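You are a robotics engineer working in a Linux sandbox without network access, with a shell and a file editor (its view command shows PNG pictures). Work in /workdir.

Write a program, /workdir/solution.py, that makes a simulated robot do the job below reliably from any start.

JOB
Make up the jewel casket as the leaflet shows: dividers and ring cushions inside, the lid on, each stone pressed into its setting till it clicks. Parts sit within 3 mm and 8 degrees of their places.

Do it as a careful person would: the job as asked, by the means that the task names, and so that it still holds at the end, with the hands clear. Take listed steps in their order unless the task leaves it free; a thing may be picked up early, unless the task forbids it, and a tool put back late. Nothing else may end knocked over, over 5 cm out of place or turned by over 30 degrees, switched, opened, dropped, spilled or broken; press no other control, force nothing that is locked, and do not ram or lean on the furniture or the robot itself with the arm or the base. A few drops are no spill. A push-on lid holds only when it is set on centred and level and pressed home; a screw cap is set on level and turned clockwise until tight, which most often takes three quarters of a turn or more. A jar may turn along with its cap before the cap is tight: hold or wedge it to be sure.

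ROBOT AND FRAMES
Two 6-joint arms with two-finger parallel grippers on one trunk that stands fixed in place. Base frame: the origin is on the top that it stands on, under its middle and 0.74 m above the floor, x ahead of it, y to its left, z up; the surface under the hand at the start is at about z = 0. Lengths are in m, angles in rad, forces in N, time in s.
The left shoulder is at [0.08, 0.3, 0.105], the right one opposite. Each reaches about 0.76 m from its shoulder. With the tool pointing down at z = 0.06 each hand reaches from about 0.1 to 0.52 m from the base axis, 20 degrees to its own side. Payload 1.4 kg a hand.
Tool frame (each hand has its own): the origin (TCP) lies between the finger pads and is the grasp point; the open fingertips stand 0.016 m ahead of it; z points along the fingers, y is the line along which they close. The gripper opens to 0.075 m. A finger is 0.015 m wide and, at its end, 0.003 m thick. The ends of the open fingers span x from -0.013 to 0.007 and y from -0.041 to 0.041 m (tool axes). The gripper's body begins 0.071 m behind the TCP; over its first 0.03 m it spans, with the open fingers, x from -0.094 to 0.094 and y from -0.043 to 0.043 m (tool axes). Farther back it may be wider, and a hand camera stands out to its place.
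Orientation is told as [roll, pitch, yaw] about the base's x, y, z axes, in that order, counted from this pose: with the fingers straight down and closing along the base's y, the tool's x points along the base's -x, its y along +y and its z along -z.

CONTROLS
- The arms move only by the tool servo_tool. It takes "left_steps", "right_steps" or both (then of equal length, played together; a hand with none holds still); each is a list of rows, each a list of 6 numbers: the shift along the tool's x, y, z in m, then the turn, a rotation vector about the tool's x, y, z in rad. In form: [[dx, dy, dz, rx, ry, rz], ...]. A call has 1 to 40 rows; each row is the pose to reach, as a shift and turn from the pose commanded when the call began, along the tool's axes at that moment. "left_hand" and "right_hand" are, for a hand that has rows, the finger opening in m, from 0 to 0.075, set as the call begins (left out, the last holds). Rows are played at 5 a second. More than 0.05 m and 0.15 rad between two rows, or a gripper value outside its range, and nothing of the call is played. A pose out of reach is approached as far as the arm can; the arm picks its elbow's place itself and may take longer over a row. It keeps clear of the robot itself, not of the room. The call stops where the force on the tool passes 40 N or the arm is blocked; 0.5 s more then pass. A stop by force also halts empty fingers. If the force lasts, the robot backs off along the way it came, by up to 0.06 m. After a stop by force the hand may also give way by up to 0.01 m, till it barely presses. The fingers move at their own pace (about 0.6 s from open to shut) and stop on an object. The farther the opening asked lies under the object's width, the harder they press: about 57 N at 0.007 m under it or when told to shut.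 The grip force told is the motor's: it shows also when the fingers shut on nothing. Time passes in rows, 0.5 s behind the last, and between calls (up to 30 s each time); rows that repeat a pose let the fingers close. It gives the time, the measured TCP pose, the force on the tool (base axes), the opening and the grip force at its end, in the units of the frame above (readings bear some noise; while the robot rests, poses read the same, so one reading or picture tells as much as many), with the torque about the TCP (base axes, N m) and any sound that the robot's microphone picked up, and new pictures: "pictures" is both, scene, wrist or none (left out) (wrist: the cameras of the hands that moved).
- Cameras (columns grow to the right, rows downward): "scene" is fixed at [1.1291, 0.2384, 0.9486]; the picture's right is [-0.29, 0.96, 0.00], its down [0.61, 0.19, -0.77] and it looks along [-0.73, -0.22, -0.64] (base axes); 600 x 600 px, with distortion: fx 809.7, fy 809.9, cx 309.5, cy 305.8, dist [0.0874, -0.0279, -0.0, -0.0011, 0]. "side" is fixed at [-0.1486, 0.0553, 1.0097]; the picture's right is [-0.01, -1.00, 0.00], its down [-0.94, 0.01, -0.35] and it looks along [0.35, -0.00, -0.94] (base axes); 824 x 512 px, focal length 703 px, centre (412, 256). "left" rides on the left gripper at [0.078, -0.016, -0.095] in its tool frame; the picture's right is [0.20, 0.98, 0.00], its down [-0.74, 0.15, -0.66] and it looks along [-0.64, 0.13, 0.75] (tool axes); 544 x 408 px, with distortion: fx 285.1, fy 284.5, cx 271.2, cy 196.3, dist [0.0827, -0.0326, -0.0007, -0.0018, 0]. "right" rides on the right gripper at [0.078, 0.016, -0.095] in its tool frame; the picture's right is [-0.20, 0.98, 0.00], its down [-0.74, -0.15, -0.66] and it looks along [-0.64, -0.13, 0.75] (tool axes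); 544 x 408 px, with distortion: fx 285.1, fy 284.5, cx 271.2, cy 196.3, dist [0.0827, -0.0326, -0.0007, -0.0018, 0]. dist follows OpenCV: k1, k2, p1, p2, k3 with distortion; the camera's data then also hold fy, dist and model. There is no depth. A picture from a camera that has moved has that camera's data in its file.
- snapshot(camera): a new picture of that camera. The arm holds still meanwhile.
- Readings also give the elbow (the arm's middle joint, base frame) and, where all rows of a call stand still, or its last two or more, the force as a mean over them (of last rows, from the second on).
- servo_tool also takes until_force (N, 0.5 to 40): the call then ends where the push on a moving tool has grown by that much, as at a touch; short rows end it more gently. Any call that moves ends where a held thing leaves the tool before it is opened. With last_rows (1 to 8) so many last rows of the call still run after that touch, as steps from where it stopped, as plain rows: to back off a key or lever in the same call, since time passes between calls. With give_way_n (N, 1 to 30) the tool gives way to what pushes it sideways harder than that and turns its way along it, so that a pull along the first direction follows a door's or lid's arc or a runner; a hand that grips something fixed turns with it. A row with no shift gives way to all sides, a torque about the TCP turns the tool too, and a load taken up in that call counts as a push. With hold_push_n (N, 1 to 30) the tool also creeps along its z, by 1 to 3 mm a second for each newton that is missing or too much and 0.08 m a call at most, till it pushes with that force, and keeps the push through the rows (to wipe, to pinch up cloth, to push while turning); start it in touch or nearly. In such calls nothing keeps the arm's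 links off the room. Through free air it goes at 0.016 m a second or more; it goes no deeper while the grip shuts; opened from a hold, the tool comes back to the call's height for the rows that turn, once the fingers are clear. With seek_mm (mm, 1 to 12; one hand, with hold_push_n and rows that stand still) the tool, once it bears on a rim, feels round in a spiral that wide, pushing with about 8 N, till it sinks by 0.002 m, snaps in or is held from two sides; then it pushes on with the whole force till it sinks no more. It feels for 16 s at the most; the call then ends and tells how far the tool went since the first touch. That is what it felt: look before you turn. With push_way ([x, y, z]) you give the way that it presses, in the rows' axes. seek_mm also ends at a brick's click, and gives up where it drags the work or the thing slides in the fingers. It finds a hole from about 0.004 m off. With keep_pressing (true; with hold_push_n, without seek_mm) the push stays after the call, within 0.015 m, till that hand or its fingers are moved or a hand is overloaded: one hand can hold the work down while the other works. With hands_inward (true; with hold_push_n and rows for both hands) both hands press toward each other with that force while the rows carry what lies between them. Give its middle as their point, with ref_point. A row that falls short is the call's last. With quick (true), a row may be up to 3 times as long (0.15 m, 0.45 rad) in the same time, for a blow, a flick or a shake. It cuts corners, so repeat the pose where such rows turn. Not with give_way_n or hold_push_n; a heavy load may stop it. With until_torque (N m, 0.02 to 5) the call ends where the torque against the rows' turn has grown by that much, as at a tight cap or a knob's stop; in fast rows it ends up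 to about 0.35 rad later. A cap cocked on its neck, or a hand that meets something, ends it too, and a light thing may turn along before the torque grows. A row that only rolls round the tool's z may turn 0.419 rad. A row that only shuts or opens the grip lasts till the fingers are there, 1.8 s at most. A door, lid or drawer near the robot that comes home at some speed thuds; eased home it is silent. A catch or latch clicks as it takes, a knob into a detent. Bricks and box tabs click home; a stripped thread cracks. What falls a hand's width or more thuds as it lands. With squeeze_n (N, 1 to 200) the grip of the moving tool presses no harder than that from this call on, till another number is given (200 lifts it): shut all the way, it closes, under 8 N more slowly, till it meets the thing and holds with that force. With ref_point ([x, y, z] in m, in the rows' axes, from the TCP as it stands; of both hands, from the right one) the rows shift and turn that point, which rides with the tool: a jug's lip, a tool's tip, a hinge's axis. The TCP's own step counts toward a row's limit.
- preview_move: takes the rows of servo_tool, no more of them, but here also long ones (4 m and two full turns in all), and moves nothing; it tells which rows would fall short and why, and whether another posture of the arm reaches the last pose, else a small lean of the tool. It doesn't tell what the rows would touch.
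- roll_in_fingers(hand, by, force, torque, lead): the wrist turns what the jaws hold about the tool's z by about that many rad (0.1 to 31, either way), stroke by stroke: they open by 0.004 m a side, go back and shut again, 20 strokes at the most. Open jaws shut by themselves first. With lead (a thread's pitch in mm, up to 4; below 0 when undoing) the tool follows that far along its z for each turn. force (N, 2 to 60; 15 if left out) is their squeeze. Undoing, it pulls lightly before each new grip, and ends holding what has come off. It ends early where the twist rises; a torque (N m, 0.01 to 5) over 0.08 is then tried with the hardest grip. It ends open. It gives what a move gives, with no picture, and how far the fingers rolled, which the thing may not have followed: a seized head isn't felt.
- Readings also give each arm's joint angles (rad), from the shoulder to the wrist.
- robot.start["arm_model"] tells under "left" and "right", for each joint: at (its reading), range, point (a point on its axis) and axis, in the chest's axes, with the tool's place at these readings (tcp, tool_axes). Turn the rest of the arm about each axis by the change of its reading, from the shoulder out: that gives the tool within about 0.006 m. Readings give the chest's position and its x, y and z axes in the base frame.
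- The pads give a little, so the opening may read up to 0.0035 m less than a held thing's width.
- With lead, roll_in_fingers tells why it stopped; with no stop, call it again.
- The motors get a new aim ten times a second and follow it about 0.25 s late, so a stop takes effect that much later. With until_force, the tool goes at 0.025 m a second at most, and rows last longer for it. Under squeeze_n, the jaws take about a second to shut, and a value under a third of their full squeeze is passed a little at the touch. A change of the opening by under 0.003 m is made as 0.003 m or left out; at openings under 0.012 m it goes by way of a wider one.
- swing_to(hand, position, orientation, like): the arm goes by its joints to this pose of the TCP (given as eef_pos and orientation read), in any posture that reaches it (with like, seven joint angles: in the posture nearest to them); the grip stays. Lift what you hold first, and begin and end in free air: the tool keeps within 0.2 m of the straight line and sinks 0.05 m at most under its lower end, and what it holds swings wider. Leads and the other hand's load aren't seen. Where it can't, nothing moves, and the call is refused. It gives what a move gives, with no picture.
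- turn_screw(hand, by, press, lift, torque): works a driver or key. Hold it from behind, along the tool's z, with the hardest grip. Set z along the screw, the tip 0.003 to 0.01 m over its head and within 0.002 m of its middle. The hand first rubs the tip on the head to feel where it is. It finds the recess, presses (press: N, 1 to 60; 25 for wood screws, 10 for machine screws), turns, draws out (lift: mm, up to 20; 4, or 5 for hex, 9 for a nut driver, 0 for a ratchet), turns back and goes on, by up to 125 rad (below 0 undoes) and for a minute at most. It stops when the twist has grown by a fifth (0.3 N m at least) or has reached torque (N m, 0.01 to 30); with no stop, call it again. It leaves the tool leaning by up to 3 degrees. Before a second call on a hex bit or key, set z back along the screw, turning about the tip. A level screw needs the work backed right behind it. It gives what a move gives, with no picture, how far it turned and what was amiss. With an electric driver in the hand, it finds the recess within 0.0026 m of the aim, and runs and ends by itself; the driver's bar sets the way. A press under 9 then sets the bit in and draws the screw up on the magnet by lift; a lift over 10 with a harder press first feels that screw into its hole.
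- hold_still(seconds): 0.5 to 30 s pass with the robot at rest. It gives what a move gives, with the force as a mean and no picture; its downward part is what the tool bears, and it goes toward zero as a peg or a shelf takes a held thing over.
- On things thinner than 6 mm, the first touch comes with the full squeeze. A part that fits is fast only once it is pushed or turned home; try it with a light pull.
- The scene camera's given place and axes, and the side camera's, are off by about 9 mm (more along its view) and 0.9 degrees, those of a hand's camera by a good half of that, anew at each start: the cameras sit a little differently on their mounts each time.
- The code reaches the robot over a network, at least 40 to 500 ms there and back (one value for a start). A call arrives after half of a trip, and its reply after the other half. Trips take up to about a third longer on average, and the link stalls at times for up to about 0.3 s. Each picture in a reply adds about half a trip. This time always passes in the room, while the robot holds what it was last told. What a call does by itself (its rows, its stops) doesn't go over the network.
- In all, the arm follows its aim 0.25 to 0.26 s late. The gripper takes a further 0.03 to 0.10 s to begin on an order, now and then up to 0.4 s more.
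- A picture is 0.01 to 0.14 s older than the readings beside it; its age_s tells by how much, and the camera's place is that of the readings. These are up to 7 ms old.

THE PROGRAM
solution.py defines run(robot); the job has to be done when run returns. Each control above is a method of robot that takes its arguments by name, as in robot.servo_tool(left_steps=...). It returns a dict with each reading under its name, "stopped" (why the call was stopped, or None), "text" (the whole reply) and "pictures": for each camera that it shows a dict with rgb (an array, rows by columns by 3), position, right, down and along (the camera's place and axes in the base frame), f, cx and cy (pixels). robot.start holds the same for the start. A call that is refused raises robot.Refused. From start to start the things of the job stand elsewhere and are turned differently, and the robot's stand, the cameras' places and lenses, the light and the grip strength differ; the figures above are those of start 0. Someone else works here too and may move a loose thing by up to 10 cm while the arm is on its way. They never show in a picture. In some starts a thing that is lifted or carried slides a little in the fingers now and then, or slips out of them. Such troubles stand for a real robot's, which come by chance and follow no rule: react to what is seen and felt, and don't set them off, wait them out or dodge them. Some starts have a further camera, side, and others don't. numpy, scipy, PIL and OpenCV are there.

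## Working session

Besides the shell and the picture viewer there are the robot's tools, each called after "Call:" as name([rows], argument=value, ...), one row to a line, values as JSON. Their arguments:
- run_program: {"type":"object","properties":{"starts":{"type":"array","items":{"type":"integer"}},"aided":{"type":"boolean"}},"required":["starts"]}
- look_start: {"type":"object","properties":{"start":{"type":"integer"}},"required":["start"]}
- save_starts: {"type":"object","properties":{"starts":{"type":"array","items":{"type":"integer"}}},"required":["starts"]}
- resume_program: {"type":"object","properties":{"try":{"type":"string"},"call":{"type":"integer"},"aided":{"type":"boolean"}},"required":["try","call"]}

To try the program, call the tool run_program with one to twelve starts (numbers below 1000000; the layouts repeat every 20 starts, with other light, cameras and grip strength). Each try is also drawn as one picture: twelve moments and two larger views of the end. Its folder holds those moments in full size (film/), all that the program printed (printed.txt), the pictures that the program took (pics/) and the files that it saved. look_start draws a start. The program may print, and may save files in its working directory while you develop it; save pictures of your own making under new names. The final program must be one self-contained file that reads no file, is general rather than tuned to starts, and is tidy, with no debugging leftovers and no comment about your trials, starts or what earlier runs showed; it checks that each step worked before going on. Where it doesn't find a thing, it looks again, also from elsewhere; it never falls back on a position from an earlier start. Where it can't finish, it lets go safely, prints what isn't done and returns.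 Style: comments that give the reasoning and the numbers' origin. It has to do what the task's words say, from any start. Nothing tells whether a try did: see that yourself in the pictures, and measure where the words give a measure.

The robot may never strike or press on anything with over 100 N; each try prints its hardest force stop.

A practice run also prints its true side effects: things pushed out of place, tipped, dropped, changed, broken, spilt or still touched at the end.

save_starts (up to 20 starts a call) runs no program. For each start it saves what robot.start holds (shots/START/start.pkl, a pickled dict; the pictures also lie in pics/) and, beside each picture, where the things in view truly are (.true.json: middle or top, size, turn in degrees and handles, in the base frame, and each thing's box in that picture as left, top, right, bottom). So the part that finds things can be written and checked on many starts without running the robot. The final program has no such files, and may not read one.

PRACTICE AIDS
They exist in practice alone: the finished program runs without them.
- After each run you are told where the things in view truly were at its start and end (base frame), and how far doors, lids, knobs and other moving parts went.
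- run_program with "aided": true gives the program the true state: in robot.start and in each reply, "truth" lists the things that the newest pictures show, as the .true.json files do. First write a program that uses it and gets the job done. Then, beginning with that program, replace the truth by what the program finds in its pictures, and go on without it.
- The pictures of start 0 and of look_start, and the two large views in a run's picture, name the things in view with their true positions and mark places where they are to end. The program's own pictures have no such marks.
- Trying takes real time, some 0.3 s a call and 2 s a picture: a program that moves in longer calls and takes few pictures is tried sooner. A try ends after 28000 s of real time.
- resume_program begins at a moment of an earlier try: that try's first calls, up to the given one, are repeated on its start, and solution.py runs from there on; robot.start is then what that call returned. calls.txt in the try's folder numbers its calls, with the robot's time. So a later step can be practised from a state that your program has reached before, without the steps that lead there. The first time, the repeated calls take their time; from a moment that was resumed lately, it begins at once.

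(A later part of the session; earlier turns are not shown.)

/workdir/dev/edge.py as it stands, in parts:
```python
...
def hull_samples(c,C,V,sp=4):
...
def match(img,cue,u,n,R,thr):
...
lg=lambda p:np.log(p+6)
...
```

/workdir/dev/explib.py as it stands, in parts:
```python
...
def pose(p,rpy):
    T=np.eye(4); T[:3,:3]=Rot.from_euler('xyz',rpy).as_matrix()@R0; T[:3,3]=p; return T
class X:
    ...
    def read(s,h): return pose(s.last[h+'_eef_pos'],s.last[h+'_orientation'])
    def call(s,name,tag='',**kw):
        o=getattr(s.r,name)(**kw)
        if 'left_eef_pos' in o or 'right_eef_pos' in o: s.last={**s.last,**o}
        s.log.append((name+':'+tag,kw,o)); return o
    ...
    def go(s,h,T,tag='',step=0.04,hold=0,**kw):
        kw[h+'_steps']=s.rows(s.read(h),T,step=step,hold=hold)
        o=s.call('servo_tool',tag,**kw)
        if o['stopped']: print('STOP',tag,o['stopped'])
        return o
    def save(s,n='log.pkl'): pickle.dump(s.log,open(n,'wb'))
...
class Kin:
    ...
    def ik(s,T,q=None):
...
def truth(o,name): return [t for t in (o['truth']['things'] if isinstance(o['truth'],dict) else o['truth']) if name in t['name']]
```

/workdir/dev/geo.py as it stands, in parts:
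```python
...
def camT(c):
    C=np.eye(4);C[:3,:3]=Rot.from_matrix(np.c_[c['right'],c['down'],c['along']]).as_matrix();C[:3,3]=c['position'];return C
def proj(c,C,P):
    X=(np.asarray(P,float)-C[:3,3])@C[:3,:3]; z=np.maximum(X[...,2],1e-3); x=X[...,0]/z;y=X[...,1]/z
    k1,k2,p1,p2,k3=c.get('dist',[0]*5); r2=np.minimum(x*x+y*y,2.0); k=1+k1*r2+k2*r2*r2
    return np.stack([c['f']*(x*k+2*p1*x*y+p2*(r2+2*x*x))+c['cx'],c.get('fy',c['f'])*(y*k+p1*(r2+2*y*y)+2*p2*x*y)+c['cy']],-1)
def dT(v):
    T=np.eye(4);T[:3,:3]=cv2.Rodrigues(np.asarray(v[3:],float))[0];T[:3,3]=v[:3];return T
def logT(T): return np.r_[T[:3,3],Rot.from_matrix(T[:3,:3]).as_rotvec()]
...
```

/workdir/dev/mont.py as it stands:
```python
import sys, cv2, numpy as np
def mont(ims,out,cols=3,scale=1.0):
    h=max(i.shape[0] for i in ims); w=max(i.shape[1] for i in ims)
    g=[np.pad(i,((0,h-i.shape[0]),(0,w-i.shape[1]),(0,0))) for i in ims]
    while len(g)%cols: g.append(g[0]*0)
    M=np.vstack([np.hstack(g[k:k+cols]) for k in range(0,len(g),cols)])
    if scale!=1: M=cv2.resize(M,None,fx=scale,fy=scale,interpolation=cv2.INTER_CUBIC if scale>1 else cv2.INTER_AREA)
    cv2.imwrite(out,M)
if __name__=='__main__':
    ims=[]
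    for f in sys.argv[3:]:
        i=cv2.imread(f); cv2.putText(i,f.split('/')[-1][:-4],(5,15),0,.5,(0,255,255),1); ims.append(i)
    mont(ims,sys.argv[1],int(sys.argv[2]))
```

```bash
cd /workdir
cat > dev/e1.py <<'E'
def run(robot):
    x=X(robot); rng=np.random.default_rng(int(abs(robot.start['left_eef_pos'][2])*1e4))
    c=np.array(truth(robot.start,'long')[0]['centre'])+[.085,-.2,0]
    for h,sg in (('left',1),('right',-1)):
        K=Kin(robot.start['arm_model'][h])
        x.go(h,pose([.27,sg*.30,.15],[0,-.1,0]),pictures='wrist',tag='rand')
        x.call('servo_tool','gap',**{h+'_steps':[[0]*6]*4,h+'_hand':.0},pictures='wrist')
        x.call('servo_tool','gap',**{h+'_steps':[[0]*6]*4,h+'_hand':.02},pictures='wrist')
        x.call('servo_tool','gap',**{h+'_steps':[[0]*6]*4,h+'_hand':.075},pictures='wrist')
        n=0
        while n<14:
            p=c+[rng.uniform(-.07,.05),sg*rng.uniform(-.04,.22),0]; p[2]=rng.uniform(.085,.15)
            az=np.arctan2(p[1]-sg*.3,p[0]-.06)
            T=pose(p,[rng.normal(0,.12),rng.normal(.0,.15),az+rng.uniform(-1.3,1.3)])
            if not K.ik(T)[1] or p[1]*sg<-.1: continue
            n+=1
            o=x.go(h,T,tag='rand',pictures='wrist')
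        x.go(h,pose([.25,sg*.36,.15],[0,-.1,0]))
    if abs(c[0]-.315)<.01 and abs(c[1]+.048)<.01:
        x.go('left',pose([.27,.14,.13],[0,-.6,-1.57]))
        x.go('right',pose([.27,-.06,.11],[0,0,0]),right_hand=.014)
        x.go('left',pose([.27,.04,.13],[0,-.6,-1.57]),pictures='both',tag='grip')
        x.go('left',pose([.29,.12,.16],[0,-.7,-1.57]),pictures='both',tag='grip')
        x.go('right',pose([.27,-.06,.11],[0,0,1.57]),right_hand=.014)
        x.go('left',pose([.27,.12,.16],[0,-.7,-1.57]),pictures='both',tag='grip')
        x.go('right',pose([.27,-.06,.11],[0,0,-1.2]),right_hand=.014)
        x.go('left',pose([.27,.09,.13],[0,-.6,-1.57]),pictures='both',tag='grip')
    x.save()
E
cat dev/explib.py dev/e1.py > solution.py
```

```text
(no output)
```

Call:
run_program(starts=[3,4,5,10,15], aided=true)

```text
start 3: the program ran to its end; ended at 117 s after 46 calls; force stops 0; side effects: none; picture: runs/005_start3/film.png
truly, at the start (base frame, m): long divider middle [0.23, 0.152, 0.023], turned -90.0 degrees; short divider middle [0.325, 0.087, 0.023], turned 0.0 degrees; short divider middle [0.325, 0.142, 0.023], turned 0.0 degrees; ring cushion middle [0.439, 0.223, 0.022], turned -42.0 degrees; ring cushion middle [0.271, 0.278, 0.016], turned -174.0 degrees; casket lid middle [0.377, -0.223, 0.027], turned -90.0 degrees; round turquoise stone middle [0.206, -0.039, 0.019], turned 0.0 degrees; round turquoise stone middle [0.227, 0.02, 0.019], turned -95.0 degrees; round turquoise stone middle [0.389, 0.008, 0.019], turned 5.0 degrees; round turquoise stone middle [0.234, -0.357, 0.019], turned -155.0 degrees; oval carnelian stone middle [0.157, -0.253, 0.007], turned 166.0 degrees; oval carnelian stone middle [0.314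, -0.336, 0.019], turned 61.0 degrees; square lapis stone middle [0.346, -0.322, 0.019], turned 99.0 degrees; square lapis stone middle [0.388, -0.074, 0.019], turned 119.0 degrees; round amethyst stone middle [0.413, -0.334, 0.019], turned -156.0 degrees; casket body middle [0.315, -0.048, 0.029], turned -90.0 degrees
truly, at the end (base frame, m): long divider middle [0.23, 0.152, 0.023], turned -90.0 degrees; short divider middle [0.325, 0.087, 0.023], turned 0.0 degrees; short divider middle [0.325, 0.142, 0.023], turned 0.0 degrees; ring cushion middle [0.439, 0.223, 0.022], turned -42.0 degrees; ring cushion middle [0.271, 0.278, 0.016], turned -174.0 degrees; casket lid middle [0.377, -0.223, 0.027], turned -90.0 degrees; round turquoise stone middle [0.206, -0.039, 0.019], turned 0.0 degrees; round turquoise stone middle [0.227, 0.02, 0.019], turned -95.0 degrees; round turquoise stone middle [0.389, 0.008, 0.019], turned 5.0 degrees; round turquoise stone middle [0.234, -0.357, 0.019], turned -155.0 degrees; oval carnelian stone middle [0.157, -0.253, 0.007], turned 166.0 degrees; oval carnelian stone middle [0.314, -0.336, 0.019], turned 61.0 degrees; square lapis stone middle [0.346, -0.322, 0.019], turned 99.0 degrees; square lapis stone middle [0.388, -0.074, 0.019], turned 119.0 degrees; round amethyst stone middle [0.413, -0.334, 0.019], turned -156.0 degrees; casket body middle [0.315, -0.048, 0.029], turned -90.0 degrees

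start 4: the program ran to its end; ended at 81 s after 38 calls; force stops 0; side effects: none; picture: runs/005_start4/film.png
truly, at the start (base frame, m): long divider middle [0.23, 0.202, 0.023], turned -90.0 degrees; short divider middle [0.325, 0.137, 0.023], turned 0.0 degrees; short divider middle [0.325, 0.192, 0.023], turned 0.0 degrees; ring cushion middle [0.395, 0.253, 0.022], turned 27.0 degrees; ring cushion middle [0.176, 0.27, 0.018], turned -106.0 degrees; casket lid middle [0.377, -0.173, 0.027], turned -90.0 degrees; round turquoise stone middle [0.146, -0.203, 0.007], turned -80.0 degrees; round turquoise stone middle [0.234, -0.025, 0.019], turned 53.0 degrees; round turquoise stone middle [0.266, -0.132, 0.019], turned -113.0 degrees; round turquoise stone middle [0.259, -0.324, 0.007], turned 69.0 degrees; oval carnelian stone middle [0.2, 0.053, 0.019], turned 51.0 degrees; oval carnelian stone middle [0.396, -0.327, 0.007], turned -69.0 degrees; square lapis stone middle [0.301, -0.324, 0.007], turned 124.0 degrees; square lapis stone middle [0.348, -0.337, 0.007], turned 5.0 degrees; round amethyst stone middle [0.445, -0.315, 0.007], turned -147.0 degrees; casket body middle [0.315, 0.002, 0.029], turned -90.0 degrees
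truly, at the end (base frame, m): long divider middle [0.23, 0.202, 0.023], turned -90.0 degrees; short divider middle [0.325, 0.137, 0.023], turned 0.0 degrees; short divider middle [0.325, 0.192, 0.023], turned 0.0 degrees; ring cushion middle [0.395, 0.253, 0.022], turned 27.0 degrees; ring cushion middle [0.176, 0.27, 0.018], turned -106.0 degrees; casket lid middle [0.377, -0.173, 0.027], turned -90.0 degrees; round turquoise stone middle [0.146, -0.203, 0.007], turned -80.0 degrees; round turquoise stone middle [0.234, -0.025, 0.019], turned 53.0 degrees; round turquoise stone middle [0.266, -0.132, 0.019], turned -113.0 degrees; round turquoise stone middle [0.259, -0.324, 0.007], turned 69.0 degrees; oval carnelian stone middle [0.2, 0.053, 0.019], turned 51.0 degrees; oval carnelian stone middle [0.396, -0.327, 0.007], turned -69.0 degrees; square lapis stone middle [0.301, -0.324, 0.007], turned 124.0 degrees; square lapis stone middle [0.348, -0.337, 0.007], turned 5.0 degrees; round amethyst stone middle [0.445, -0.315, 0.007], turned -147.0 degrees; casket body middle [0.315, 0.002, 0.029], turned -90.0 degrees

start 5: the program ran to its end; ended at 83 s after 38 calls; force stops 0; side effects: none; picture: runs/005_start5/film.png
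truly, at the start (base frame, m): long divider middle [0.18, 0.102, 0.023], turned -90.0 degrees; short divider middle [0.275, 0.037, 0.023], turned 0.0 degrees; short divider middle [0.275, 0.092, 0.023], turned 0.0 degrees; ring cushion middle [0.384, 0.226, 0.018], turned -50.0 degrees; ring cushion middle [0.222, 0.201, 0.022], turned -115.0 degrees; casket lid middle [0.384, -0.433, 0.023], turned 16.0 degrees; round turquoise stone middle [0.144, 0.02, 0.019], turned -163.0 degrees; round turquoise stone middle [0.126, -0.355, 0.007], turned 74.0 degrees; round turquoise stone middle [0.258, -0.323, 0.019], turned 68.0 degrees; round turquoise stone middle [0.187, -0.422, 0.007], turned -169.0 degrees; oval carnelian stone middle [0.126, -0.133, 0.007], turned 105.0 degrees; oval carnelian stone middle [0.245, -0.39, 0.019], turned -122.0 degrees; square lapis stone middle [0.338, -0.073, 0.019], turned -174.0 degrees; square lapis stone middle [0.213, -0.378, 0.019], turned -83.0 degrees; round amethyst stone middle [0.156, -0.424, 0.007], turned -47.0 degrees; casket leaflet middle [0.523, -0.064, 0.133], turned -90.0 degrees
truly, at the end (base frame, m): long divider middle [0.18, 0.102, 0.023], turned -90.0 degrees; short divider middle [0.275, 0.037, 0.023], turned 0.0 degrees; short divider middle [0.275, 0.092, 0.023], turned 0.0 degrees; ring cushion middle [0.384, 0.226, 0.018], turned -50.0 degrees; ring cushion middle [0.222, 0.201, 0.022], turned -115.0 degrees; casket lid middle [0.384, -0.433, 0.023], turned 16.0 degrees; round turquoise stone middle [0.144, 0.02, 0.019], turned -163.0 degrees; round turquoise stone middle [0.126, -0.355, 0.007], turned 74.0 degrees; round turquoise stone middle [0.258, -0.323, 0.019], turned 68.0 degrees; round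 turquoise stone middle [0.187, -0.422, 0.007], turned -169.0 degrees; oval carnelian stone middle [0.126, -0.133, 0.007], turned 105.0 degrees; oval carnelian stone middle [0.245, -0.39, 0.019], turned -122.0 degrees; square lapis stone middle [0.338, -0.073, 0.019], turned -174.0 degrees; square lapis stone middle [0.213, -0.378, 0.019], turned -83.0 degrees; round amethyst stone middle [0.156, -0.424, 0.007], turned -47.0 degrees; casket body middle [0.265, -0.098, 0.029], turned -90.0 degrees

start 10: the program ran to its end; ended at 107 s after 38 calls; force stops 0; side effects: none; picture: runs/005_start10/film.png
truly, at the start (base frame, m): long divider middle [0.23, 0.102, 0.023], turned -90.0 degrees; short divider middle [0.325, 0.037, 0.023], turned 0.0 degrees; short divider middle [0.325, 0.092, 0.023], turned 0.0 degrees; ring cushion middle [0.372, 0.206, 0.022], turned 174.0 degrees; ring cushion middle [0.452, 0.149, 0.018], turned -12.0 degrees; casket lid middle [0.377, -0.273, 0.027], turned -90.0 degrees; round turquoise stone middle [0.228, 0.001, 0.019], turned 140.0 degrees; round turquoise stone middle [0.147, -0.268, 0.007], turned 180.0 degrees; round turquoise stone middle [0.287, -0.427, 0.007], turned -132.0 degrees; round turquoise stone middle [0.329, -0.447, 0.007], turned 180.0 degrees; oval carnelian stone middle [0.168, -0.185, 0.007], turned 48.0 degrees; oval carnelian stone middle [0.41, -0.434, 0.007], turned -143.0 degrees; square lapis stone middle [0.389, 0.011, 0.019], turned 85.0 degrees; square lapis stone middle [0.284, -0.194, 0.019], turned -135.0 degrees; round amethyst stone middle [0.468, -0.388, 0.008], turned 161.0 degrees; casket body middle [0.315, -0.098, 0.029], turned -90.0 degrees
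truly, at the end (base frame, m): long divider middle [0.23, 0.102, 0.023], turned -90.0 degrees; short divider middle [0.325, 0.037, 0.023], turned 0.0 degrees; short divider middle [0.325, 0.092, 0.023], turned 0.0 degrees; ring cushion middle [0.372, 0.206, 0.022], turned 174.0 degrees; ring cushion middle [0.452, 0.149, 0.018], turned -12.0 degrees; casket lid middle [0.377, -0.273, 0.027], turned -90.0 degrees; round turquoise stone middle [0.228, 0.001, 0.019], turned 140.0 degrees; round turquoise stone middle [0.147, -0.268, 0.007], turned 180.0 degrees; round turquoise stone middle [0.287, -0.427, 0.007], turned -132.0 degrees; round turquoise stone middle [0.329, -0.447, 0.007], turned 180.0 degrees; oval carnelian stone middle [0.168, -0.185, 0.007], turned 48.0 degrees; oval carnelian stone middle [0.41, -0.434, 0.007], turned -143.0 degrees; square lapis stone middle [0.389, 0.011, 0.019], turned 85.0 degrees; square lapis stone middle [0.284, -0.194, 0.019], turned -135.0 degrees; round amethyst stone middle [0.468, -0.388, 0.008], turned 161.0 degrees; casket body middle [0.315, -0.098, 0.029], turned -90.0 degrees

start 15: the program ran to its end; ended at 104 s after 38 calls; force stops 0; side effects: none; picture: runs/005_start15/film.png
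truly, at the start (base frame, m): long divider middle [0.23, 0.202, 0.023], turned -90.0 degrees; short divider middle [0.325, 0.137, 0.023], turned 0.0 degrees; short divider middle [0.325, 0.192, 0.023], turned 0.0 degrees; ring cushion middle [0.264, 0.33, 0.016], turned 12.0 degrees; ring cushion middle [0.41, 0.321, 0.018], turned -171.0 degrees; casket lid middle [0.377, -0.173, 0.027], turned -90.0 degrees; round turquoise stone middle [0.175, -0.102, 0.007], turned 17.0 degrees; round turquoise stone middle [0.164, -0.23, 0.007], turned -30.0 degrees; round turquoise stone middle [0.208, -0.284, 0.019], turned 27.0 degrees; round turquoise stone middle [0.405, -0.306, 0.019], turned -134.0 degrees; oval carnelian stone middle [0.15, -0.085, 0.007], turned 120.0 degrees; oval carnelian stone middle [0.358, -0.34, 0.007], turned -28.0 degrees; square lapis stone middle [0.314, -0.298, 0.019], turned -5.0 degrees; square lapis stone middle [0.208, -0.333, 0.007], turned 51.0 degrees; round amethyst stone middle [0.261, -0.175, 0.019], turned -87.0 degrees; casket body middle [0.315, 0.002, 0.029], turned -90.0 degrees
truly, at the end (base frame, m): long divider middle [0.23, 0.202, 0.023], turned -90.0 degrees; short divider middle [0.325, 0.137, 0.023], turned 0.0 degrees; short divider middle [0.325, 0.192, 0.023], turned 0.0 degrees; ring cushion middle [0.264, 0.33, 0.016], turned 12.0 degrees; ring cushion middle [0.41, 0.321, 0.018], turned -171.0 degrees; casket lid middle [0.377, -0.173, 0.027], turned -90.0 degrees; round turquoise stone middle [0.175, -0.102, 0.007], turned 17.0 degrees; round turquoise stone middle [0.164, -0.23, 0.007], turned -30.0 degrees; round turquoise stone middle [0.208, -0.284, 0.019], turned 27.0 degrees; round turquoise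 stone middle [0.405, -0.306, 0.019], turned -134.0 degrees; oval carnelian stone middle [0.15, -0.085, 0.007], turned 120.0 degrees; oval carnelian stone middle [0.358, -0.34, 0.007], turned -28.0 degrees; square lapis stone middle [0.314, -0.298, 0.019], turned -5.0 degrees; square lapis stone middle [0.208, -0.333, 0.007], turned 51.0 degrees; round amethyst stone middle [0.261, -0.175, 0.019], turned -87.0 degrees; casket body middle [0.315, 0.002, 0.029], turned -90.0 degrees
```

```bash
cd /workdir; python3 - <<'E'
import cv2,pickle,sys
sys.path.insert(0,'/workdir/dev')
from mont import mont
from geo import *
from explib import pose
L=pickle.load(open('runs/005_start3/log.pkl','rb'))
ims=[]
for n,k,o in L:
    if n.endswith('grip'):
        ims.append((255*(o['pictures']['left']['rgb'][:,100:440,::-1]/255.)**.55).astype('uint8')[::-1,::-1]); print(o['left_eef_pos'],o['left_orientation'],o['right_eef_pos'],o['right_orientation'])
mont(ims,'/workdir/tmp/m.png',4,1.25)
E
```

```text
[0.2682, 0.0396, 0.1315] [0.007, -0.609, -1.587] [0.2717, -0.0613, 0.111] [0.005, -0.002, -0.004]
[0.2907, 0.1191, 0.1571] [0.0, -0.691, -1.563] [0.2717, -0.0611, 0.111] [0.005, -0.002, -0.004]
[0.2717, 0.1193, 0.1632] [0.005, -0.705, -1.573] [0.2699, -0.0601, 0.1094] [0.007, 0.007, 1.564]
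[0.2692, 0.091, 0.1309] [0.0, -0.607, -1.571] [0.2703, -0.059, 0.1098] [0.002, 0.0, -1.194]
```

View /workdir/tmp/m.png

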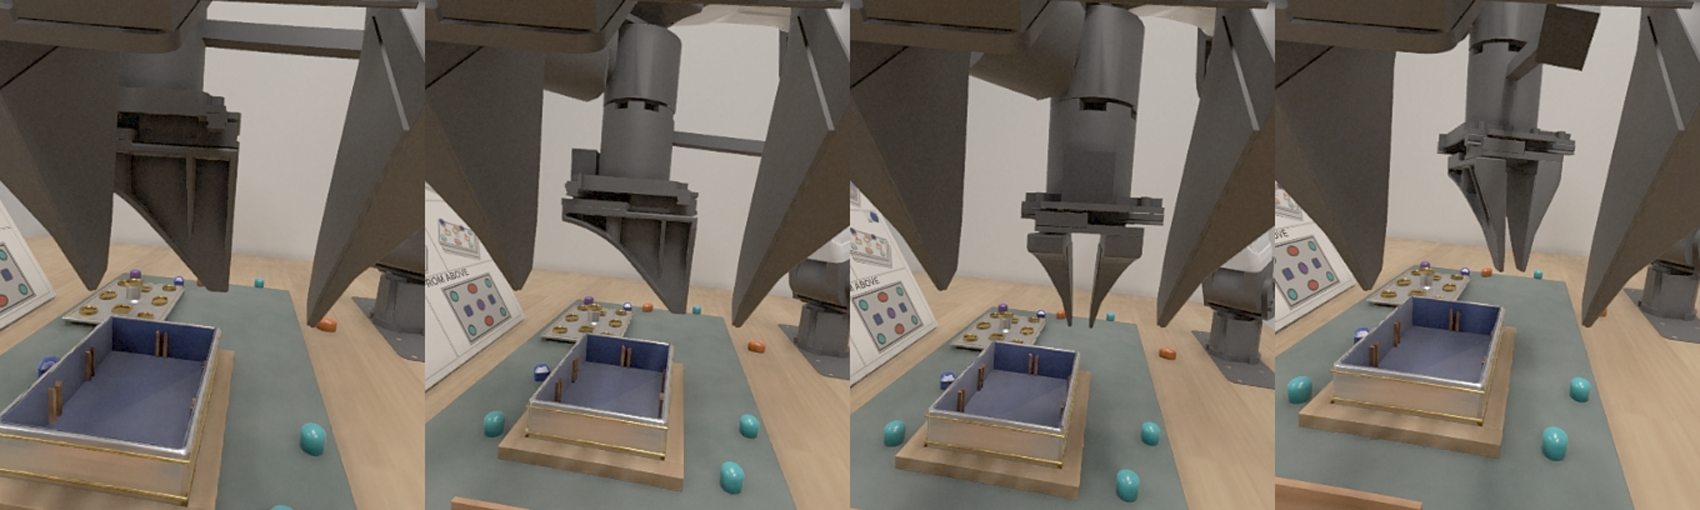

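```bash
cd /workdir; cat > tmp/c.py <<'E'
import sys;sys.path.insert(0,'/workdir/dev');sys.path.insert(0,'/workdir/tmp')
from geo import *
from mont import mont
import json
ims=[]
for i in range(20):
    s=pickle.load(open(f'shots/{i}/start.pkl','rb'))
    out=f'{i:2d}'
    for h in('left','right'):
        c=s['pictures'][h];im=cv2.GaussianBlur(c['rgb'],(0,0),1.5).astype(float)[:290];l=np.log(im+6);a=l[...,0]-l[...,1];b=l[...,2]-l[...,1]
        w=(a>.1)&(b<-.2)&(im[...,0]>80);g=(a<-.03)&(a>-.35)&(abs(b)<.25)&(im[...,1]>50);g[120:]=0
        noise=np.median(abs(c['rgb'].astype(float)-cv2.blur(c['rgb'].astype(float),(3,3)))[:290][w])
        out+=f" | wood {np.median(a[w]):.2f} {np.median(b[w]):.2f} {np.median(im[w][:,1]):3.0f} n{noise:.1f}"+(f" mat {np.median(a[g]):.2f} {np.median(b[g]):5.2f} {np.median(im[g][:,1]):3.0f}" if g.sum()>1500 else ' '*20)+f" f{c['f']:.0f}"
        if h=='right': ims.append(cv2.resize(c['rgb'][:300,:,::-1],None,fx=.6,fy=.6,interpolation=cv2.INTER_AREA))
    print(out)
mont(ims,'tmp/m.png',5)
E
python3 tmp/c.py
```

```text
 0 | wood 0.22 -0.32 116 n0.6 mat -0.06 -0.11  77 f285 | wood 0.23 -0.34 103 n0.8 mat -0.08 -0.11  76 f285
 1 | wood 0.21 -0.29 109 n0.8 mat -0.08 -0.08  85 f285 | wood 0.20 -0.31 121 n1.2 mat -0.11 -0.07  89 f285
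 2 | wood 0.21 -0.24 130 n0.7 mat -0.06 -0.02  91 f285 | wood 0.19 -0.25 109 n0.6 mat -0.12 -0.01  81 f285
 3 | wood 0.23 -0.30  96 n0.4 mat -0.06 -0.09  70 f285 | wood 0.32 -0.37  78 n0.9                     f285
 4 | wood 0.23 -0.30 118 n0.4 mat -0.05 -0.09  81 f285 | wood 0.23 -0.29 119 n0.7 mat -0.07 -0.06  87 f285
 5 | wood 0.25 -0.26 111 n0.4 mat -0.05 -0.06  79 f285 | wood 0.22 -0.28  85 n1.0 mat -0.08 -0.04  78 f285
 6 | wood 0.19 -0.27 126 n0.6 mat -0.09 -0.05  79 f285 | wood 0.30 -0.37 101 n0.9                     f285
 7 | wood 0.20 -0.29 131 n0.7                     f285 | wood 0.24 -0.32  93 n0.8 mat -0.07 -0.09  88 f285
 8 | wood 0.19 -0.25 151 n0.8 mat -0.09 -0.05 101 f285 | wood 0.23 -0.29 131 n0.6 mat -0.07 -0.06  96 f285
 9 | wood 0.23 -0.31 128 n0.9 mat -0.06 -0.10  87 f285 | wood 0.21 -0.31  88 n1.2 mat -0.11 -0.08  62 f285
10 | wood 0.19 -0.28 110 n1.0 mat -0.11 -0.07  79 f285 | wood 0.26 -0.32 120 n0.8 mat -0.05 -0.09  87 f285
11 | wood 0.23 -0.28 131 n0.7                     f285 | wood 0.27 -0.32  81 n0.7 mat -0.04 -0.10  67 f285
12 | wood 0.18 -0.26 149 n0.6 mat -0.10 -0.05 104 f285 | wood 0.20 -0.29 123 n0.4 mat -0.10 -0.04  95 f285
13 | wood 0.24 -0.33 106 n0.6 mat -0.05 -0.12  73 f285 | wood 0.15 -0.29  84 n0.6 mat -0.15 -0.05  73 f285
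14 | wood 0.27 -0.32 113 n0.9                     f285 | wood 0.20 -0.30 102 n0.9 mat -0.11 -0.08  94 f285
15 | wood 0.20 -0.28 124 n0.7 mat -0.08 -0.08  92 f285 | wood 0.21 -0.31  92 n0.4 mat -0.11 -0.07  73 f285
16 | wood 0.17 -0.31 123 n0.8 mat -0.10 -0.11  79 f285 | wood 0.23 -0.36 113 n0.7 mat -0.07 -0.12  79 f285
17 | wood 0.14 -0.26 149 n0.8 mat -0.13 -0.06 103 f285 | wood 0.18 -0.30 113 n0.7 mat -0.12 -0.06  81 f285
18 | wood 0.28 -0.32  90 n0.7                     f285 | wood 0.23 -0.33  95 n0.7 mat -0.07 -0.10  68 f285
19 | wood 0.26 -0.32 111 n0.8                     f285 | wood 0.24 -0.30 105 n0.6 mat -0.05 -0.09  78 f285
```

View /workdir/tmp/m.png

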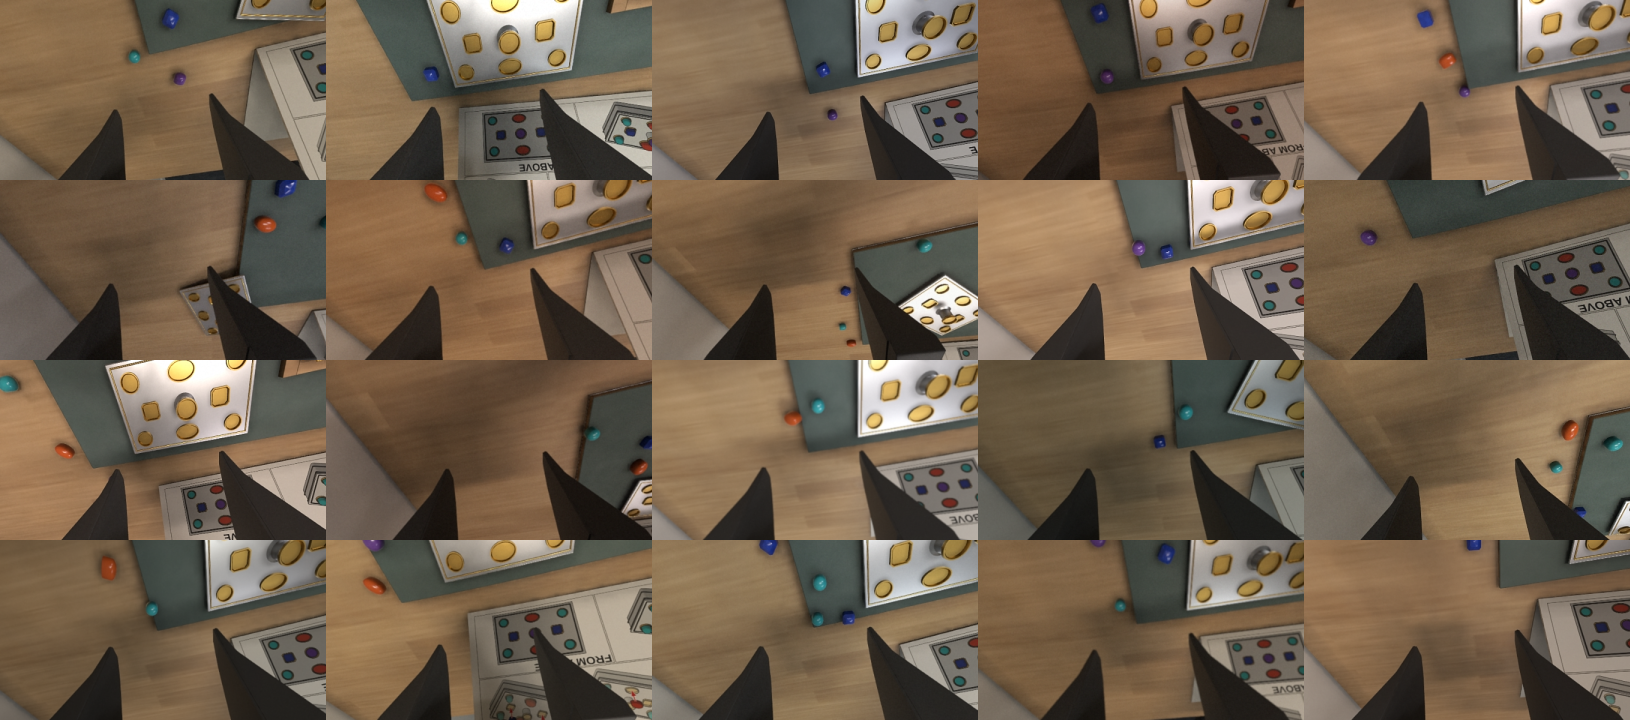

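```bash
cd /workdir; cat > tmp/c.py <<'E'
import sys;sys.path.insert(0,'/workdir/dev');sys.path.insert(0,'/workdir/tmp')
from geo import *
from mont import mont
from explib import pose
L=pickle.load(open('runs/005_start4/log.pkl','rb'))
ims=[]
for n,k,o in L:
    if n.endswith('gap') and 'right' in o['pictures']:
        c=o['pictures']['right'];g=o['right_finger_gap']
        ims.append(cv2.resize((255*(c['rgb'][140:330,130:430,::-1]/255.)**.55).astype('uint8'),None,fx=2.5,fy=2.5,interpolation=cv2.INTER_CUBIC))
mont(ims[1:],'tmp/m.png',2)
E
python3 tmp/c.py
```

```text
(no output)
```

View /workdir/tmp/m.png

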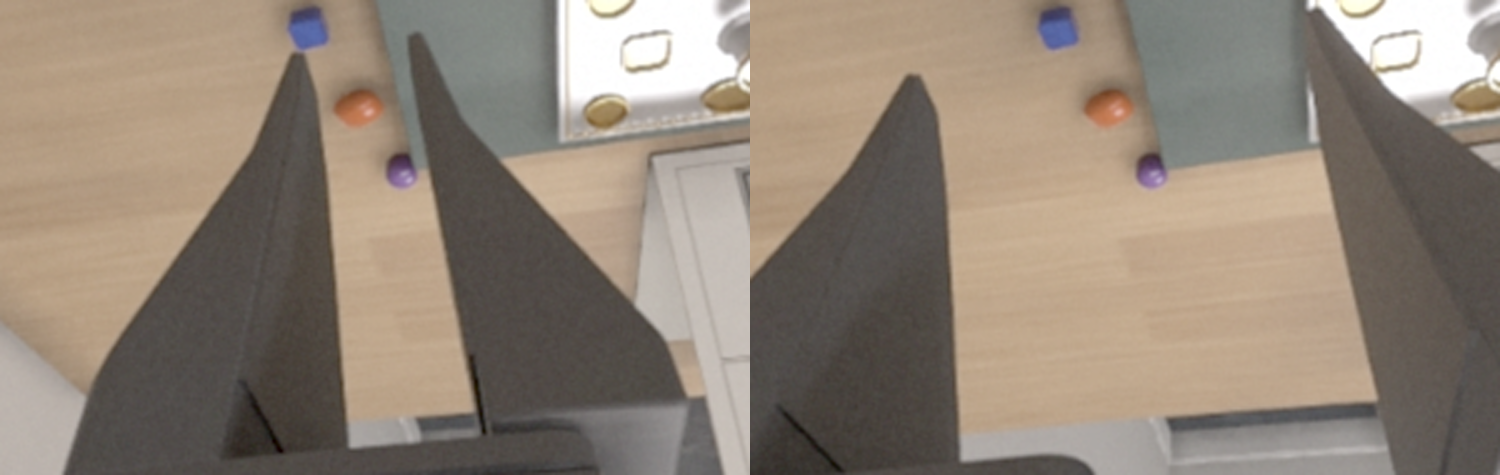

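```bash
cd /workdir; cat > dev/fing.py <<'E'
import sys,glob;sys.path.insert(0,'/workdir/dev')
from edge import *
from explib import pose
from mont import mont
np.set_printoptions(suppress=True,linewidth=200)
CAMS=[]
for f in sorted(glob.glob('runs/00[45]_start*/log.pkl')):
    L=pickle.load(open(f,'rb'))
    for h in('left','right'):
        P=[(o['pictures'][h],o[h+'_finger_gap']) for n,k,o in L if n.endswith('gap') and h in o['pictures']]+[(L[0][2]['pictures'][h],.075)]
        Ms=[np.linalg.inv(pose(o[h+'_eef_pos'],o[h+'_orientation']))@camT(o['pictures'][h]) for n,k,o in L if n.endswith('rand') and h in o['pictures']]
        M=Ms[0]@dT(np.mean([logT(np.linalg.inv(Ms[0])@m) for m in Ms],0))
        if len(P)>2: CAMS.append((f[9:-8]+h,M,P)); print(f[9:-8],h,(M[:3,3]*1000).round(2),M[:3,2].round(4),M[:3,0].round(4))
G=dict(x0=7,z0=16,t0=2,xr0=-7,x1=7,z1=0,t1=5,xr1=-17,x2=7,z2=-45,t2=19,xr2=-45,xo1=7,xo2=7)
def solids(g,gap):
    S=[]
    sec=lambda x,xo,xr,t,z,tr:[[x,0,z],[xo,t,z],[xr,0,z],[xr,tr,z]]
    s0=sec(g['x0'],g['x0'],g['xr0'],g['t0'],g['z0'],1);s1=sec(g['x1'],g['xo1'],g['xr1'],g['t1'],g['z1'],1);s2=sec(g['x2'],g['xo2'],g['xr2'],g['t2'],g['z2'],1)
    for s in(-1,1):
        for V in(s0+s1,s1+s2): S.append((np.array(V,float)*.001+[0,gap/2,0])*[1,s,1])
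    return S
FL=np.diag([1.,-1,-1,1])
def assoc(c,M,gap,g,R):
    S=solids(g,gap);H=[cv2.convexHull(proj(c,M,V).astype('float32')) for V in S];out=[]
    for k,V in enumerate(S):
        a,b,t,u,n,P=hull_samples(c,FL@M,V*[1,-1,-1],2)
        ok=np.array([all(cv2.pointPolygonTest(H[j],tuple(p+m*(1.5 if j//2==k//2 else R+4)),False)<0 for j in range(4) if j!=k) for p,m in zip(u,n)])&(u[:,1]<285)&(V[a,2]*(1-t)+V[b,2]*t>-.04)
        if not ok.any(): continue
        a,b,t,u,n=a[ok],b[ok],t[ok],u[ok],n[ok]
        off,good,ci,co=match(c['rgb'].astype('float32'),lambda p:-lg(p.mean(-1)),u,n,R,.2);good&=ci.mean(1)<75
        out.append((a[good]+8*k,b[good]+8*k,t[good],(u+n*off[:,None])[good],n[good]))
    return [np.concatenate(x) for x in zip(*out)]
def res(P,M,g,AS):
    r=[]
    for (c,gap),(a,b,t,u,n) in zip(P,AS):
        V=np.concatenate(solids(g,gap));r.append(((proj(c,M,V[a]*(1-t[:,None])+V[b]*t[:,None])-u)*n).sum(1))
    return np.concatenate(r)
mv=np.zeros((len(CAMS),6));sig=np.array([.003]*3+[.006]*3)
for R,free in [(22,[]),(16,[]),(12,['t1','t2','xr2']),(8,list(G)[2:]),(5,list(G)[2:]),(3,list(G)[2:]),(2,list(G)[2:]),(2,list(G)[2:])]:
    A=[[assoc(c,M@dT(v),gap,G,R) for c,gap in P] for (nm,M,P),v in zip(CAMS,mv)]
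    for it in range(4):
        nf=len(free);H=np.eye(nf)/3**2;g=np.zeros(nf);keep=[];rr=[]
        for (nm,M,P),v,AS in zip(CAMS,mv,A):
            r=res(P,M@dT(v),G,AS);w=.3/(1+(r/(R/4))**2);rr.append(np.median(abs(r)))
            Jp=np.stack([(res(P,M@dT(v+e*1e-5),G,AS)-r)/1e-5 for e in np.eye(6)],1)
            Jg=np.stack([(res(P,M@dT(v),{**G,k:G[k]+.01},AS)-r)/.01 for k in free],1) if nf else np.zeros((len(r),0))
            Hi=np.linalg.inv(Jp.T@(Jp*w[:,None])+np.diag(1/sig**2));gp=Jp.T@(w*r)+v/sig**2;B=Jp.T@(Jg*w[:,None])
            H+=Jg.T@(Jg*w[:,None])-B.T@Hi@B;g+=Jg.T@(w*r)-B.T@Hi@gp;keep.append((Hi,gp,B))
        d=-np.linalg.solve(H,g) if nf else np.zeros(0);G={**G,**{k:G[k]+x for k,x in zip(free,d)}};mv=np.array([v-Hi@(gp+B@d) for v,(Hi,gp,B) in zip(mv,keep)])
    print(R,np.round(rr,2))
print({k:round(float(v),2) for k,v in G.items()})
for (nm,M,P),v in zip(CAMS,mv): print(nm,(v[:3]*1000).round(1),np.degrees(v[3:]).round(2))
print('mean',(mv.mean(0)[:3]*1000).round(1),np.degrees(mv.mean(0)[3:]).round(2))
ims=[]
for i,j in((4,1),(4,2),(7,1),(7,0)):
    nm,M,P=CAMS[i];c,gap=P[j];s=2.5;im=cv2.resize((255*(c['rgb'][120:300,140:400,::-1]/255.)**.55).astype('uint8'),None,fx=s,fy=s,interpolation=cv2.INTER_CUBIC)
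    for V in solids(G,gap):
        u=(proj(c,M@dT(mv[i]),V)-[140,120]+.5)*s-.5;cv2.polylines(im,[cv2.convexHull(np.round(u*8).astype('int32'))],True,(0,255,255),1,cv2.LINE_8,3)
    ims.append(im)
mont(ims,'tmp/m.png',2)
E
time python3 dev/fing.py
```

```text
start0 right [ 77.63  15.69 -95.13] [-0.6433 -0.1335  0.7538] [-0.2035  0.9791 -0.0003]
start10 left [ 77.51 -16.58 -94.7 ] [-0.6439  0.1334  0.7534] [ 0.202   0.9794 -0.0007]
start10 right [ 77.87  16.91 -95.3 ] [-0.644  -0.1343  0.7532] [-0.2036  0.9791  0.0006]
start15 left [ 78.24 -15.76 -94.69] [-0.6431  0.1344  0.7539] [ 0.2041  0.979  -0.0005]
start15 right [ 77.64  15.51 -95.32] [-0.644  -0.1323  0.7535] [-0.2015  0.9795 -0.0002]
start3 left [ 77.43 -16.52 -94.72] [-0.6435  0.1329  0.7538] [0.2023 0.9793 0.    ]
start3 right [ 77.78  16.82 -95.25] [-0.6431 -0.1346  0.7539] [-0.2034  0.9791  0.0013]
start4 left [ 77.4  -16.44 -94.66] [-0.6441  0.133   0.7533] [ 0.2017  0.9794 -0.0005]
start4 right [ 78.06  16.7  -95.23] [-0.6435 -0.1345  0.7536] [-0.2034  0.9791  0.0011]
start5 left [ 78.17 -15.89 -94.71] [-0.6424  0.1346  0.7544] [ 0.2044  0.9789 -0.0006]
start5 right [ 77.77  15.52 -95.1 ] [-0.6434 -0.1318  0.7541] [-0.2013  0.9795 -0.0006]
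22 [1.4  1.   1.26 1.08 0.99 1.12 1.07 2.63 1.12 1.09 1.2 ]
16 [1.1  1.05 1.01 0.95 1.06 1.16 0.94 1.01 0.99 1.04 1.1 ]
12 [0.93 0.99 0.86 0.86 0.94 1.04 0.91 0.93 0.88 0.91 0.97]
8 [0.71 0.69 0.63 0.58 0.64 0.65 0.68 0.69 0.63 0.73 0.7 ]
5 [0.62 0.69 0.57 0.52 0.56 0.56 0.6  0.61 0.54 0.66 0.67]
3 [0.56 0.6  0.48 0.43 0.49 0.52 0.48 0.52 0.47 0.6  0.57]
2 [0.44 0.45 0.41 0.37 0.42 0.44 0.37 0.41 0.41 0.46 0.47]
2 [0.42 0.44 0.41 0.35 0.43 0.43 0.36 0.4  0.4  0.43 0.44]
{'x0': 7.0, 'z0': 16.0, 't0': 3.03, 'xr0': -4.49, 'x1': 6.43, 'z1': -5.44, 't1': 5.41, 'xr1': -21.81, 'x2': -42.33, 'z2': -38.23, 't2': 16.74, 'xr2': -48.01, 'xo1': 7.5, 'xo2': 8.79}
start0right [-0.8 -3.9 -5.9] [ 0.61  0.44 -0.04]
start10left [-0.2 -2.6  2.9] [-0.04 -0.23 -0.19]
start10right [-6.2 -4.4  5.1] [0.41 0.46 0.21]
start15left [6.5 2.9 0.3] [0.02 0.22 0.01]
start15right [-0.1 -3.6  5.7] [0.23 0.29 0.42]
start3left [-1.7 -3.6  6.2] [-0.28 -0.48  0.11]
start3right [ 1.9  0.2 -6.2] [0.01 0.4  0.05]
start4left [ 7.7 -6.6 16.7] [ 0.18  0.03 -0.43]
start4right [-2.4  0.2 -5.1] [-0.21  0.19 -0.23]
start5left [ 0.4 -1.9  3.1] [-0.12 -0.44 -0.15]
start5right [ 1.4 -0.6 -2.1] [0.01 0.46 0.37]
mean [ 0.6 -2.2  1.9] [0.07 0.12 0.01]
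real	0m6.210s
user	0m6.146s
sys	0m0.189s
```

View /workdir/tmp/m.png

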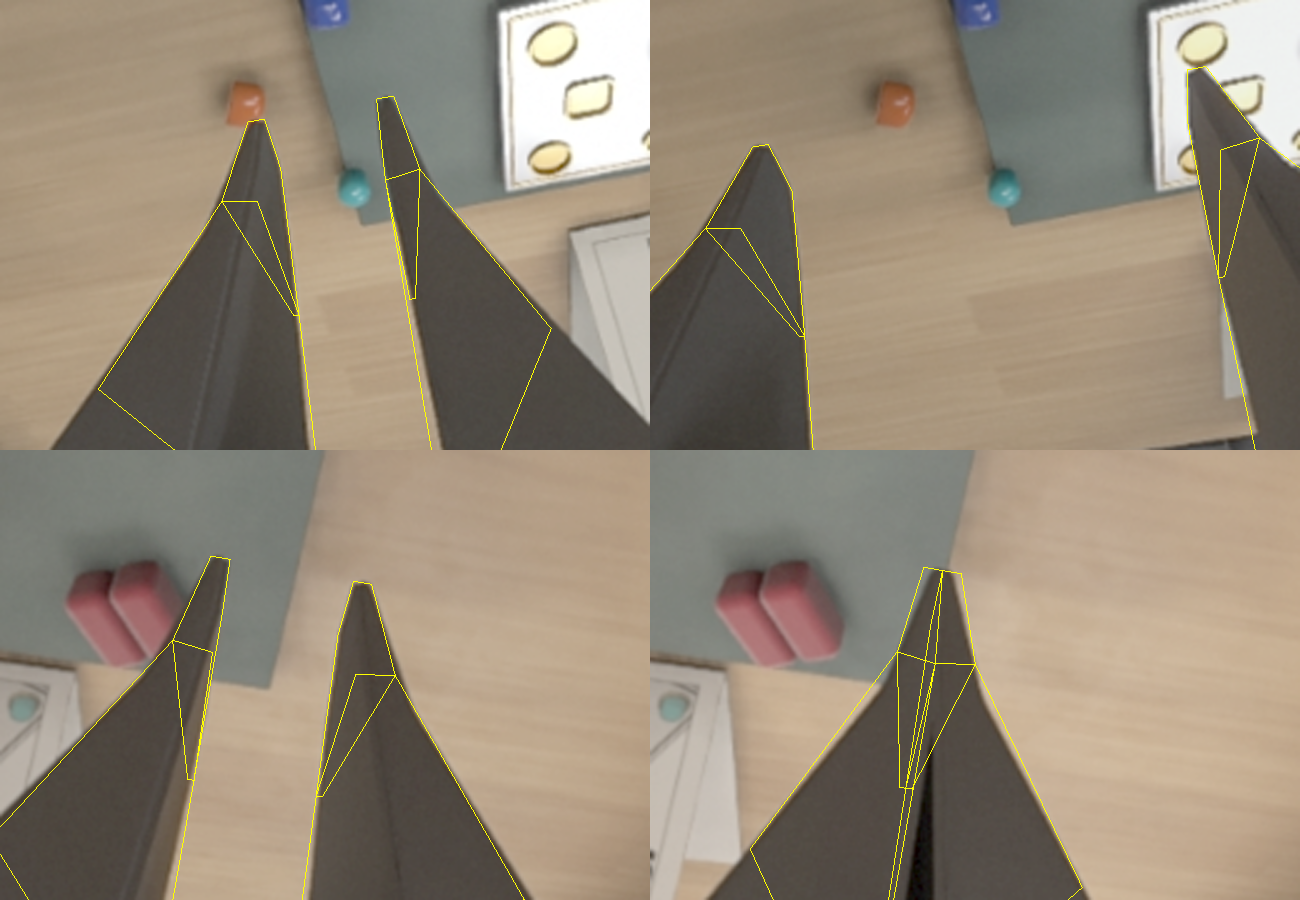

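```bash
cd /workdir; python3 - <<'E'
s=open('dev/fing.py').read()
s=s.replace("if n.endswith('gap') and h in o['pictures']]","if n.endswith('gap') and h in o['pictures'] and o[h+'_finger_gap']>.01]")
s=s.replace("        if len(P)>2: CAMS.append((f[9:-8]+h,M,P)); print(f[9:-8],h,(M[:3,3]*1000).round(2),M[:3,2].round(4),M[:3,0].round(4))","        if len(P)>2: CAMS.append((f[9:-8]+h,M0(h),P))")
s=s.replace("CAMS=[]","""CAMS=[]
def M0(h):
    s=1 if h=='right' else -1
    p=np.array([.0778,s*.0162,-.095]);z=np.array([-.6435,-s*.1335,.7537]);x=np.array([-s*.2028,.9792,0]);M=np.eye(4);M[:3,:3]=Rot.from_matrix(np.c_[x,np.cross(z,x),z]).as_matrix();M[:3,3]=p;return M""")
s=s.replace("G=dict(x0=7,z0=16,t0=2,xr0=-7,x1=7,z1=0,t1=5,xr1=-17,x2=7,z2=-45,t2=19,xr2=-45,xo1=7,xo2=7)","""for i in range(20):
    if i in(3,4,5,10,15): continue
    st=pickle.load(open(f'shots/{i}/start.pkl','rb'))
    for h in('left','right'): CAMS.append((f's{i}{h}',M0(h),[(st['pictures'][h],.075)]))
G=dict(z1=-5,z2=-42,x0=7,z0=16,t0=2.5,xr0=-5,x1=7,t1=5.4,xr1=-20,x2=7,t2=17,xr2=-46,xo1=7,xo2=7,i0=0,i1=0,i2=1,ir0=0,ir1=0,ir2=1)""")
s=s.replace("sec=lambda x,xo,xr,t,z,tr:[[x,0,z],[xo,t,z],[xr,0,z],[xr,tr,z]]","sec=lambda x,xo,xr,t,z,k:[[x,g['i'+k],z],[xo,t,z],[xr,g['ir'+k],z],[xr,g['ir'+k]+1,z]]")
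s=s.replace("g['z0'],1)","g['z0'],'0')").replace("g['z1'],1)","g['z1'],'1')").replace("g['z2'],1)","g['z2'],'2')")
s=s.replace("list(G)[2:]","[k for k in G if k not in('z2','x1','x2')]").replace("print(R,np.round(rr,2))","print(R,np.round(np.percentile(rr,[10,50,90,100]),2))").replace("(12,['t1','t2','xr2'])","(12,['x0','z0'])").replace("(22,[])","(30,[]),(22,[])").replace("(2,[k","(2.5,[k",1)
s=s.replace("print(nm,(v","nm[0:2]=='st' and print(nm,(v").replace("((4,1),(4,2),(7,1),(7,0))","((4,0),(4,1),(7,1),(7,0))").replace("print('mean',","print('std',(mv.std(0)[:3]*1000).round(1),np.degrees(mv.std(0)[3:]).round(2),'mean',")
s=s.replace("H=np.eye(nf)/3**2;g=np.zeros(nf)","H=np.eye(nf)/3**2;g=np.array([G[k]-G0[k] for k in free])/3**2").replace("mv=np.zeros(","G0=dict(G);mv=np.zeros(").replace("sig=np.array([.003]*3+[.006]*3)","sig=np.array([.003,.003,.005]+[.006]*3)")
open('dev/fing.py','w').write(s)
E
time python3 dev/fing.py
```

```text
30 [0.59 0.68 1.2  1.8 ]
22 [0.56 0.66 0.91 1.44]
16 [0.55 0.64 0.81 0.88]
12 [0.31 0.39 0.55 0.62]
8 [0.23 0.29 0.35 0.4 ]
5 [0.23 0.28 0.33 0.37]
3 [0.2  0.24 0.27 0.34]
2.5 [0.19 0.23 0.27 0.33]
2 [0.19 0.22 0.27 0.31]
{'z1': -6.61, 'z2': -42.0, 'x0': 6.88, 'z0': 13.37, 't0': 2.91, 'xr0': -4.51, 'x1': 7.0, 't1': 6.77, 'xr1': -21.94, 'x2': 7.0, 't2': 18.74, 'xr2': -55.69, 'xo1': 5.33, 'xo2': 7.3, 'i0': -0.08, 'i1': 0.43, 'i2': 2.78, 'ir0': -0.11, 'ir1': 0.15, 'ir2': 3.09}
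start0right [-0.6 -2.6 -7.4] [ 0.41  0.21 -0.21]
start10left [-1.5 -1.1  1.8] [-0.11  0.08  0.05]
start10right [-4.6 -2.9  3.2] [0.26 0.11 0.16]
start15left [ 6.8  4.1 -1.3] [-0.01  0.31  0.13]
start15right [ 0.1 -1.6  4.2] [0.11 0.03 0.24]
start3left [-3.  -2.1  5.1] [-0.4  -0.15  0.32]
start3right [ 3.4  1.7 -8. ] [-0.08  0.06 -0.17]
start4left [ 7.  -4.9 15.7] [ 0.09  0.14 -0.29]
start4right [-1.6  1.6 -7.3] [-0.32  0.05 -0.46]
start5left [ 0.3 -0.8  1.6] [-0.16 -0.22 -0.01]
start5right [ 1.6  1.2 -3.6] [-0.03  0.29  0.13]
std [2.9 3.3 6.5] [0.16 0.12 0.25] mean [ 0.4 -0.1 -0.8] [-0.05  0.05  0.03]
real	0m9.952s
user	0m9.933s
sys	0m0.176s
```

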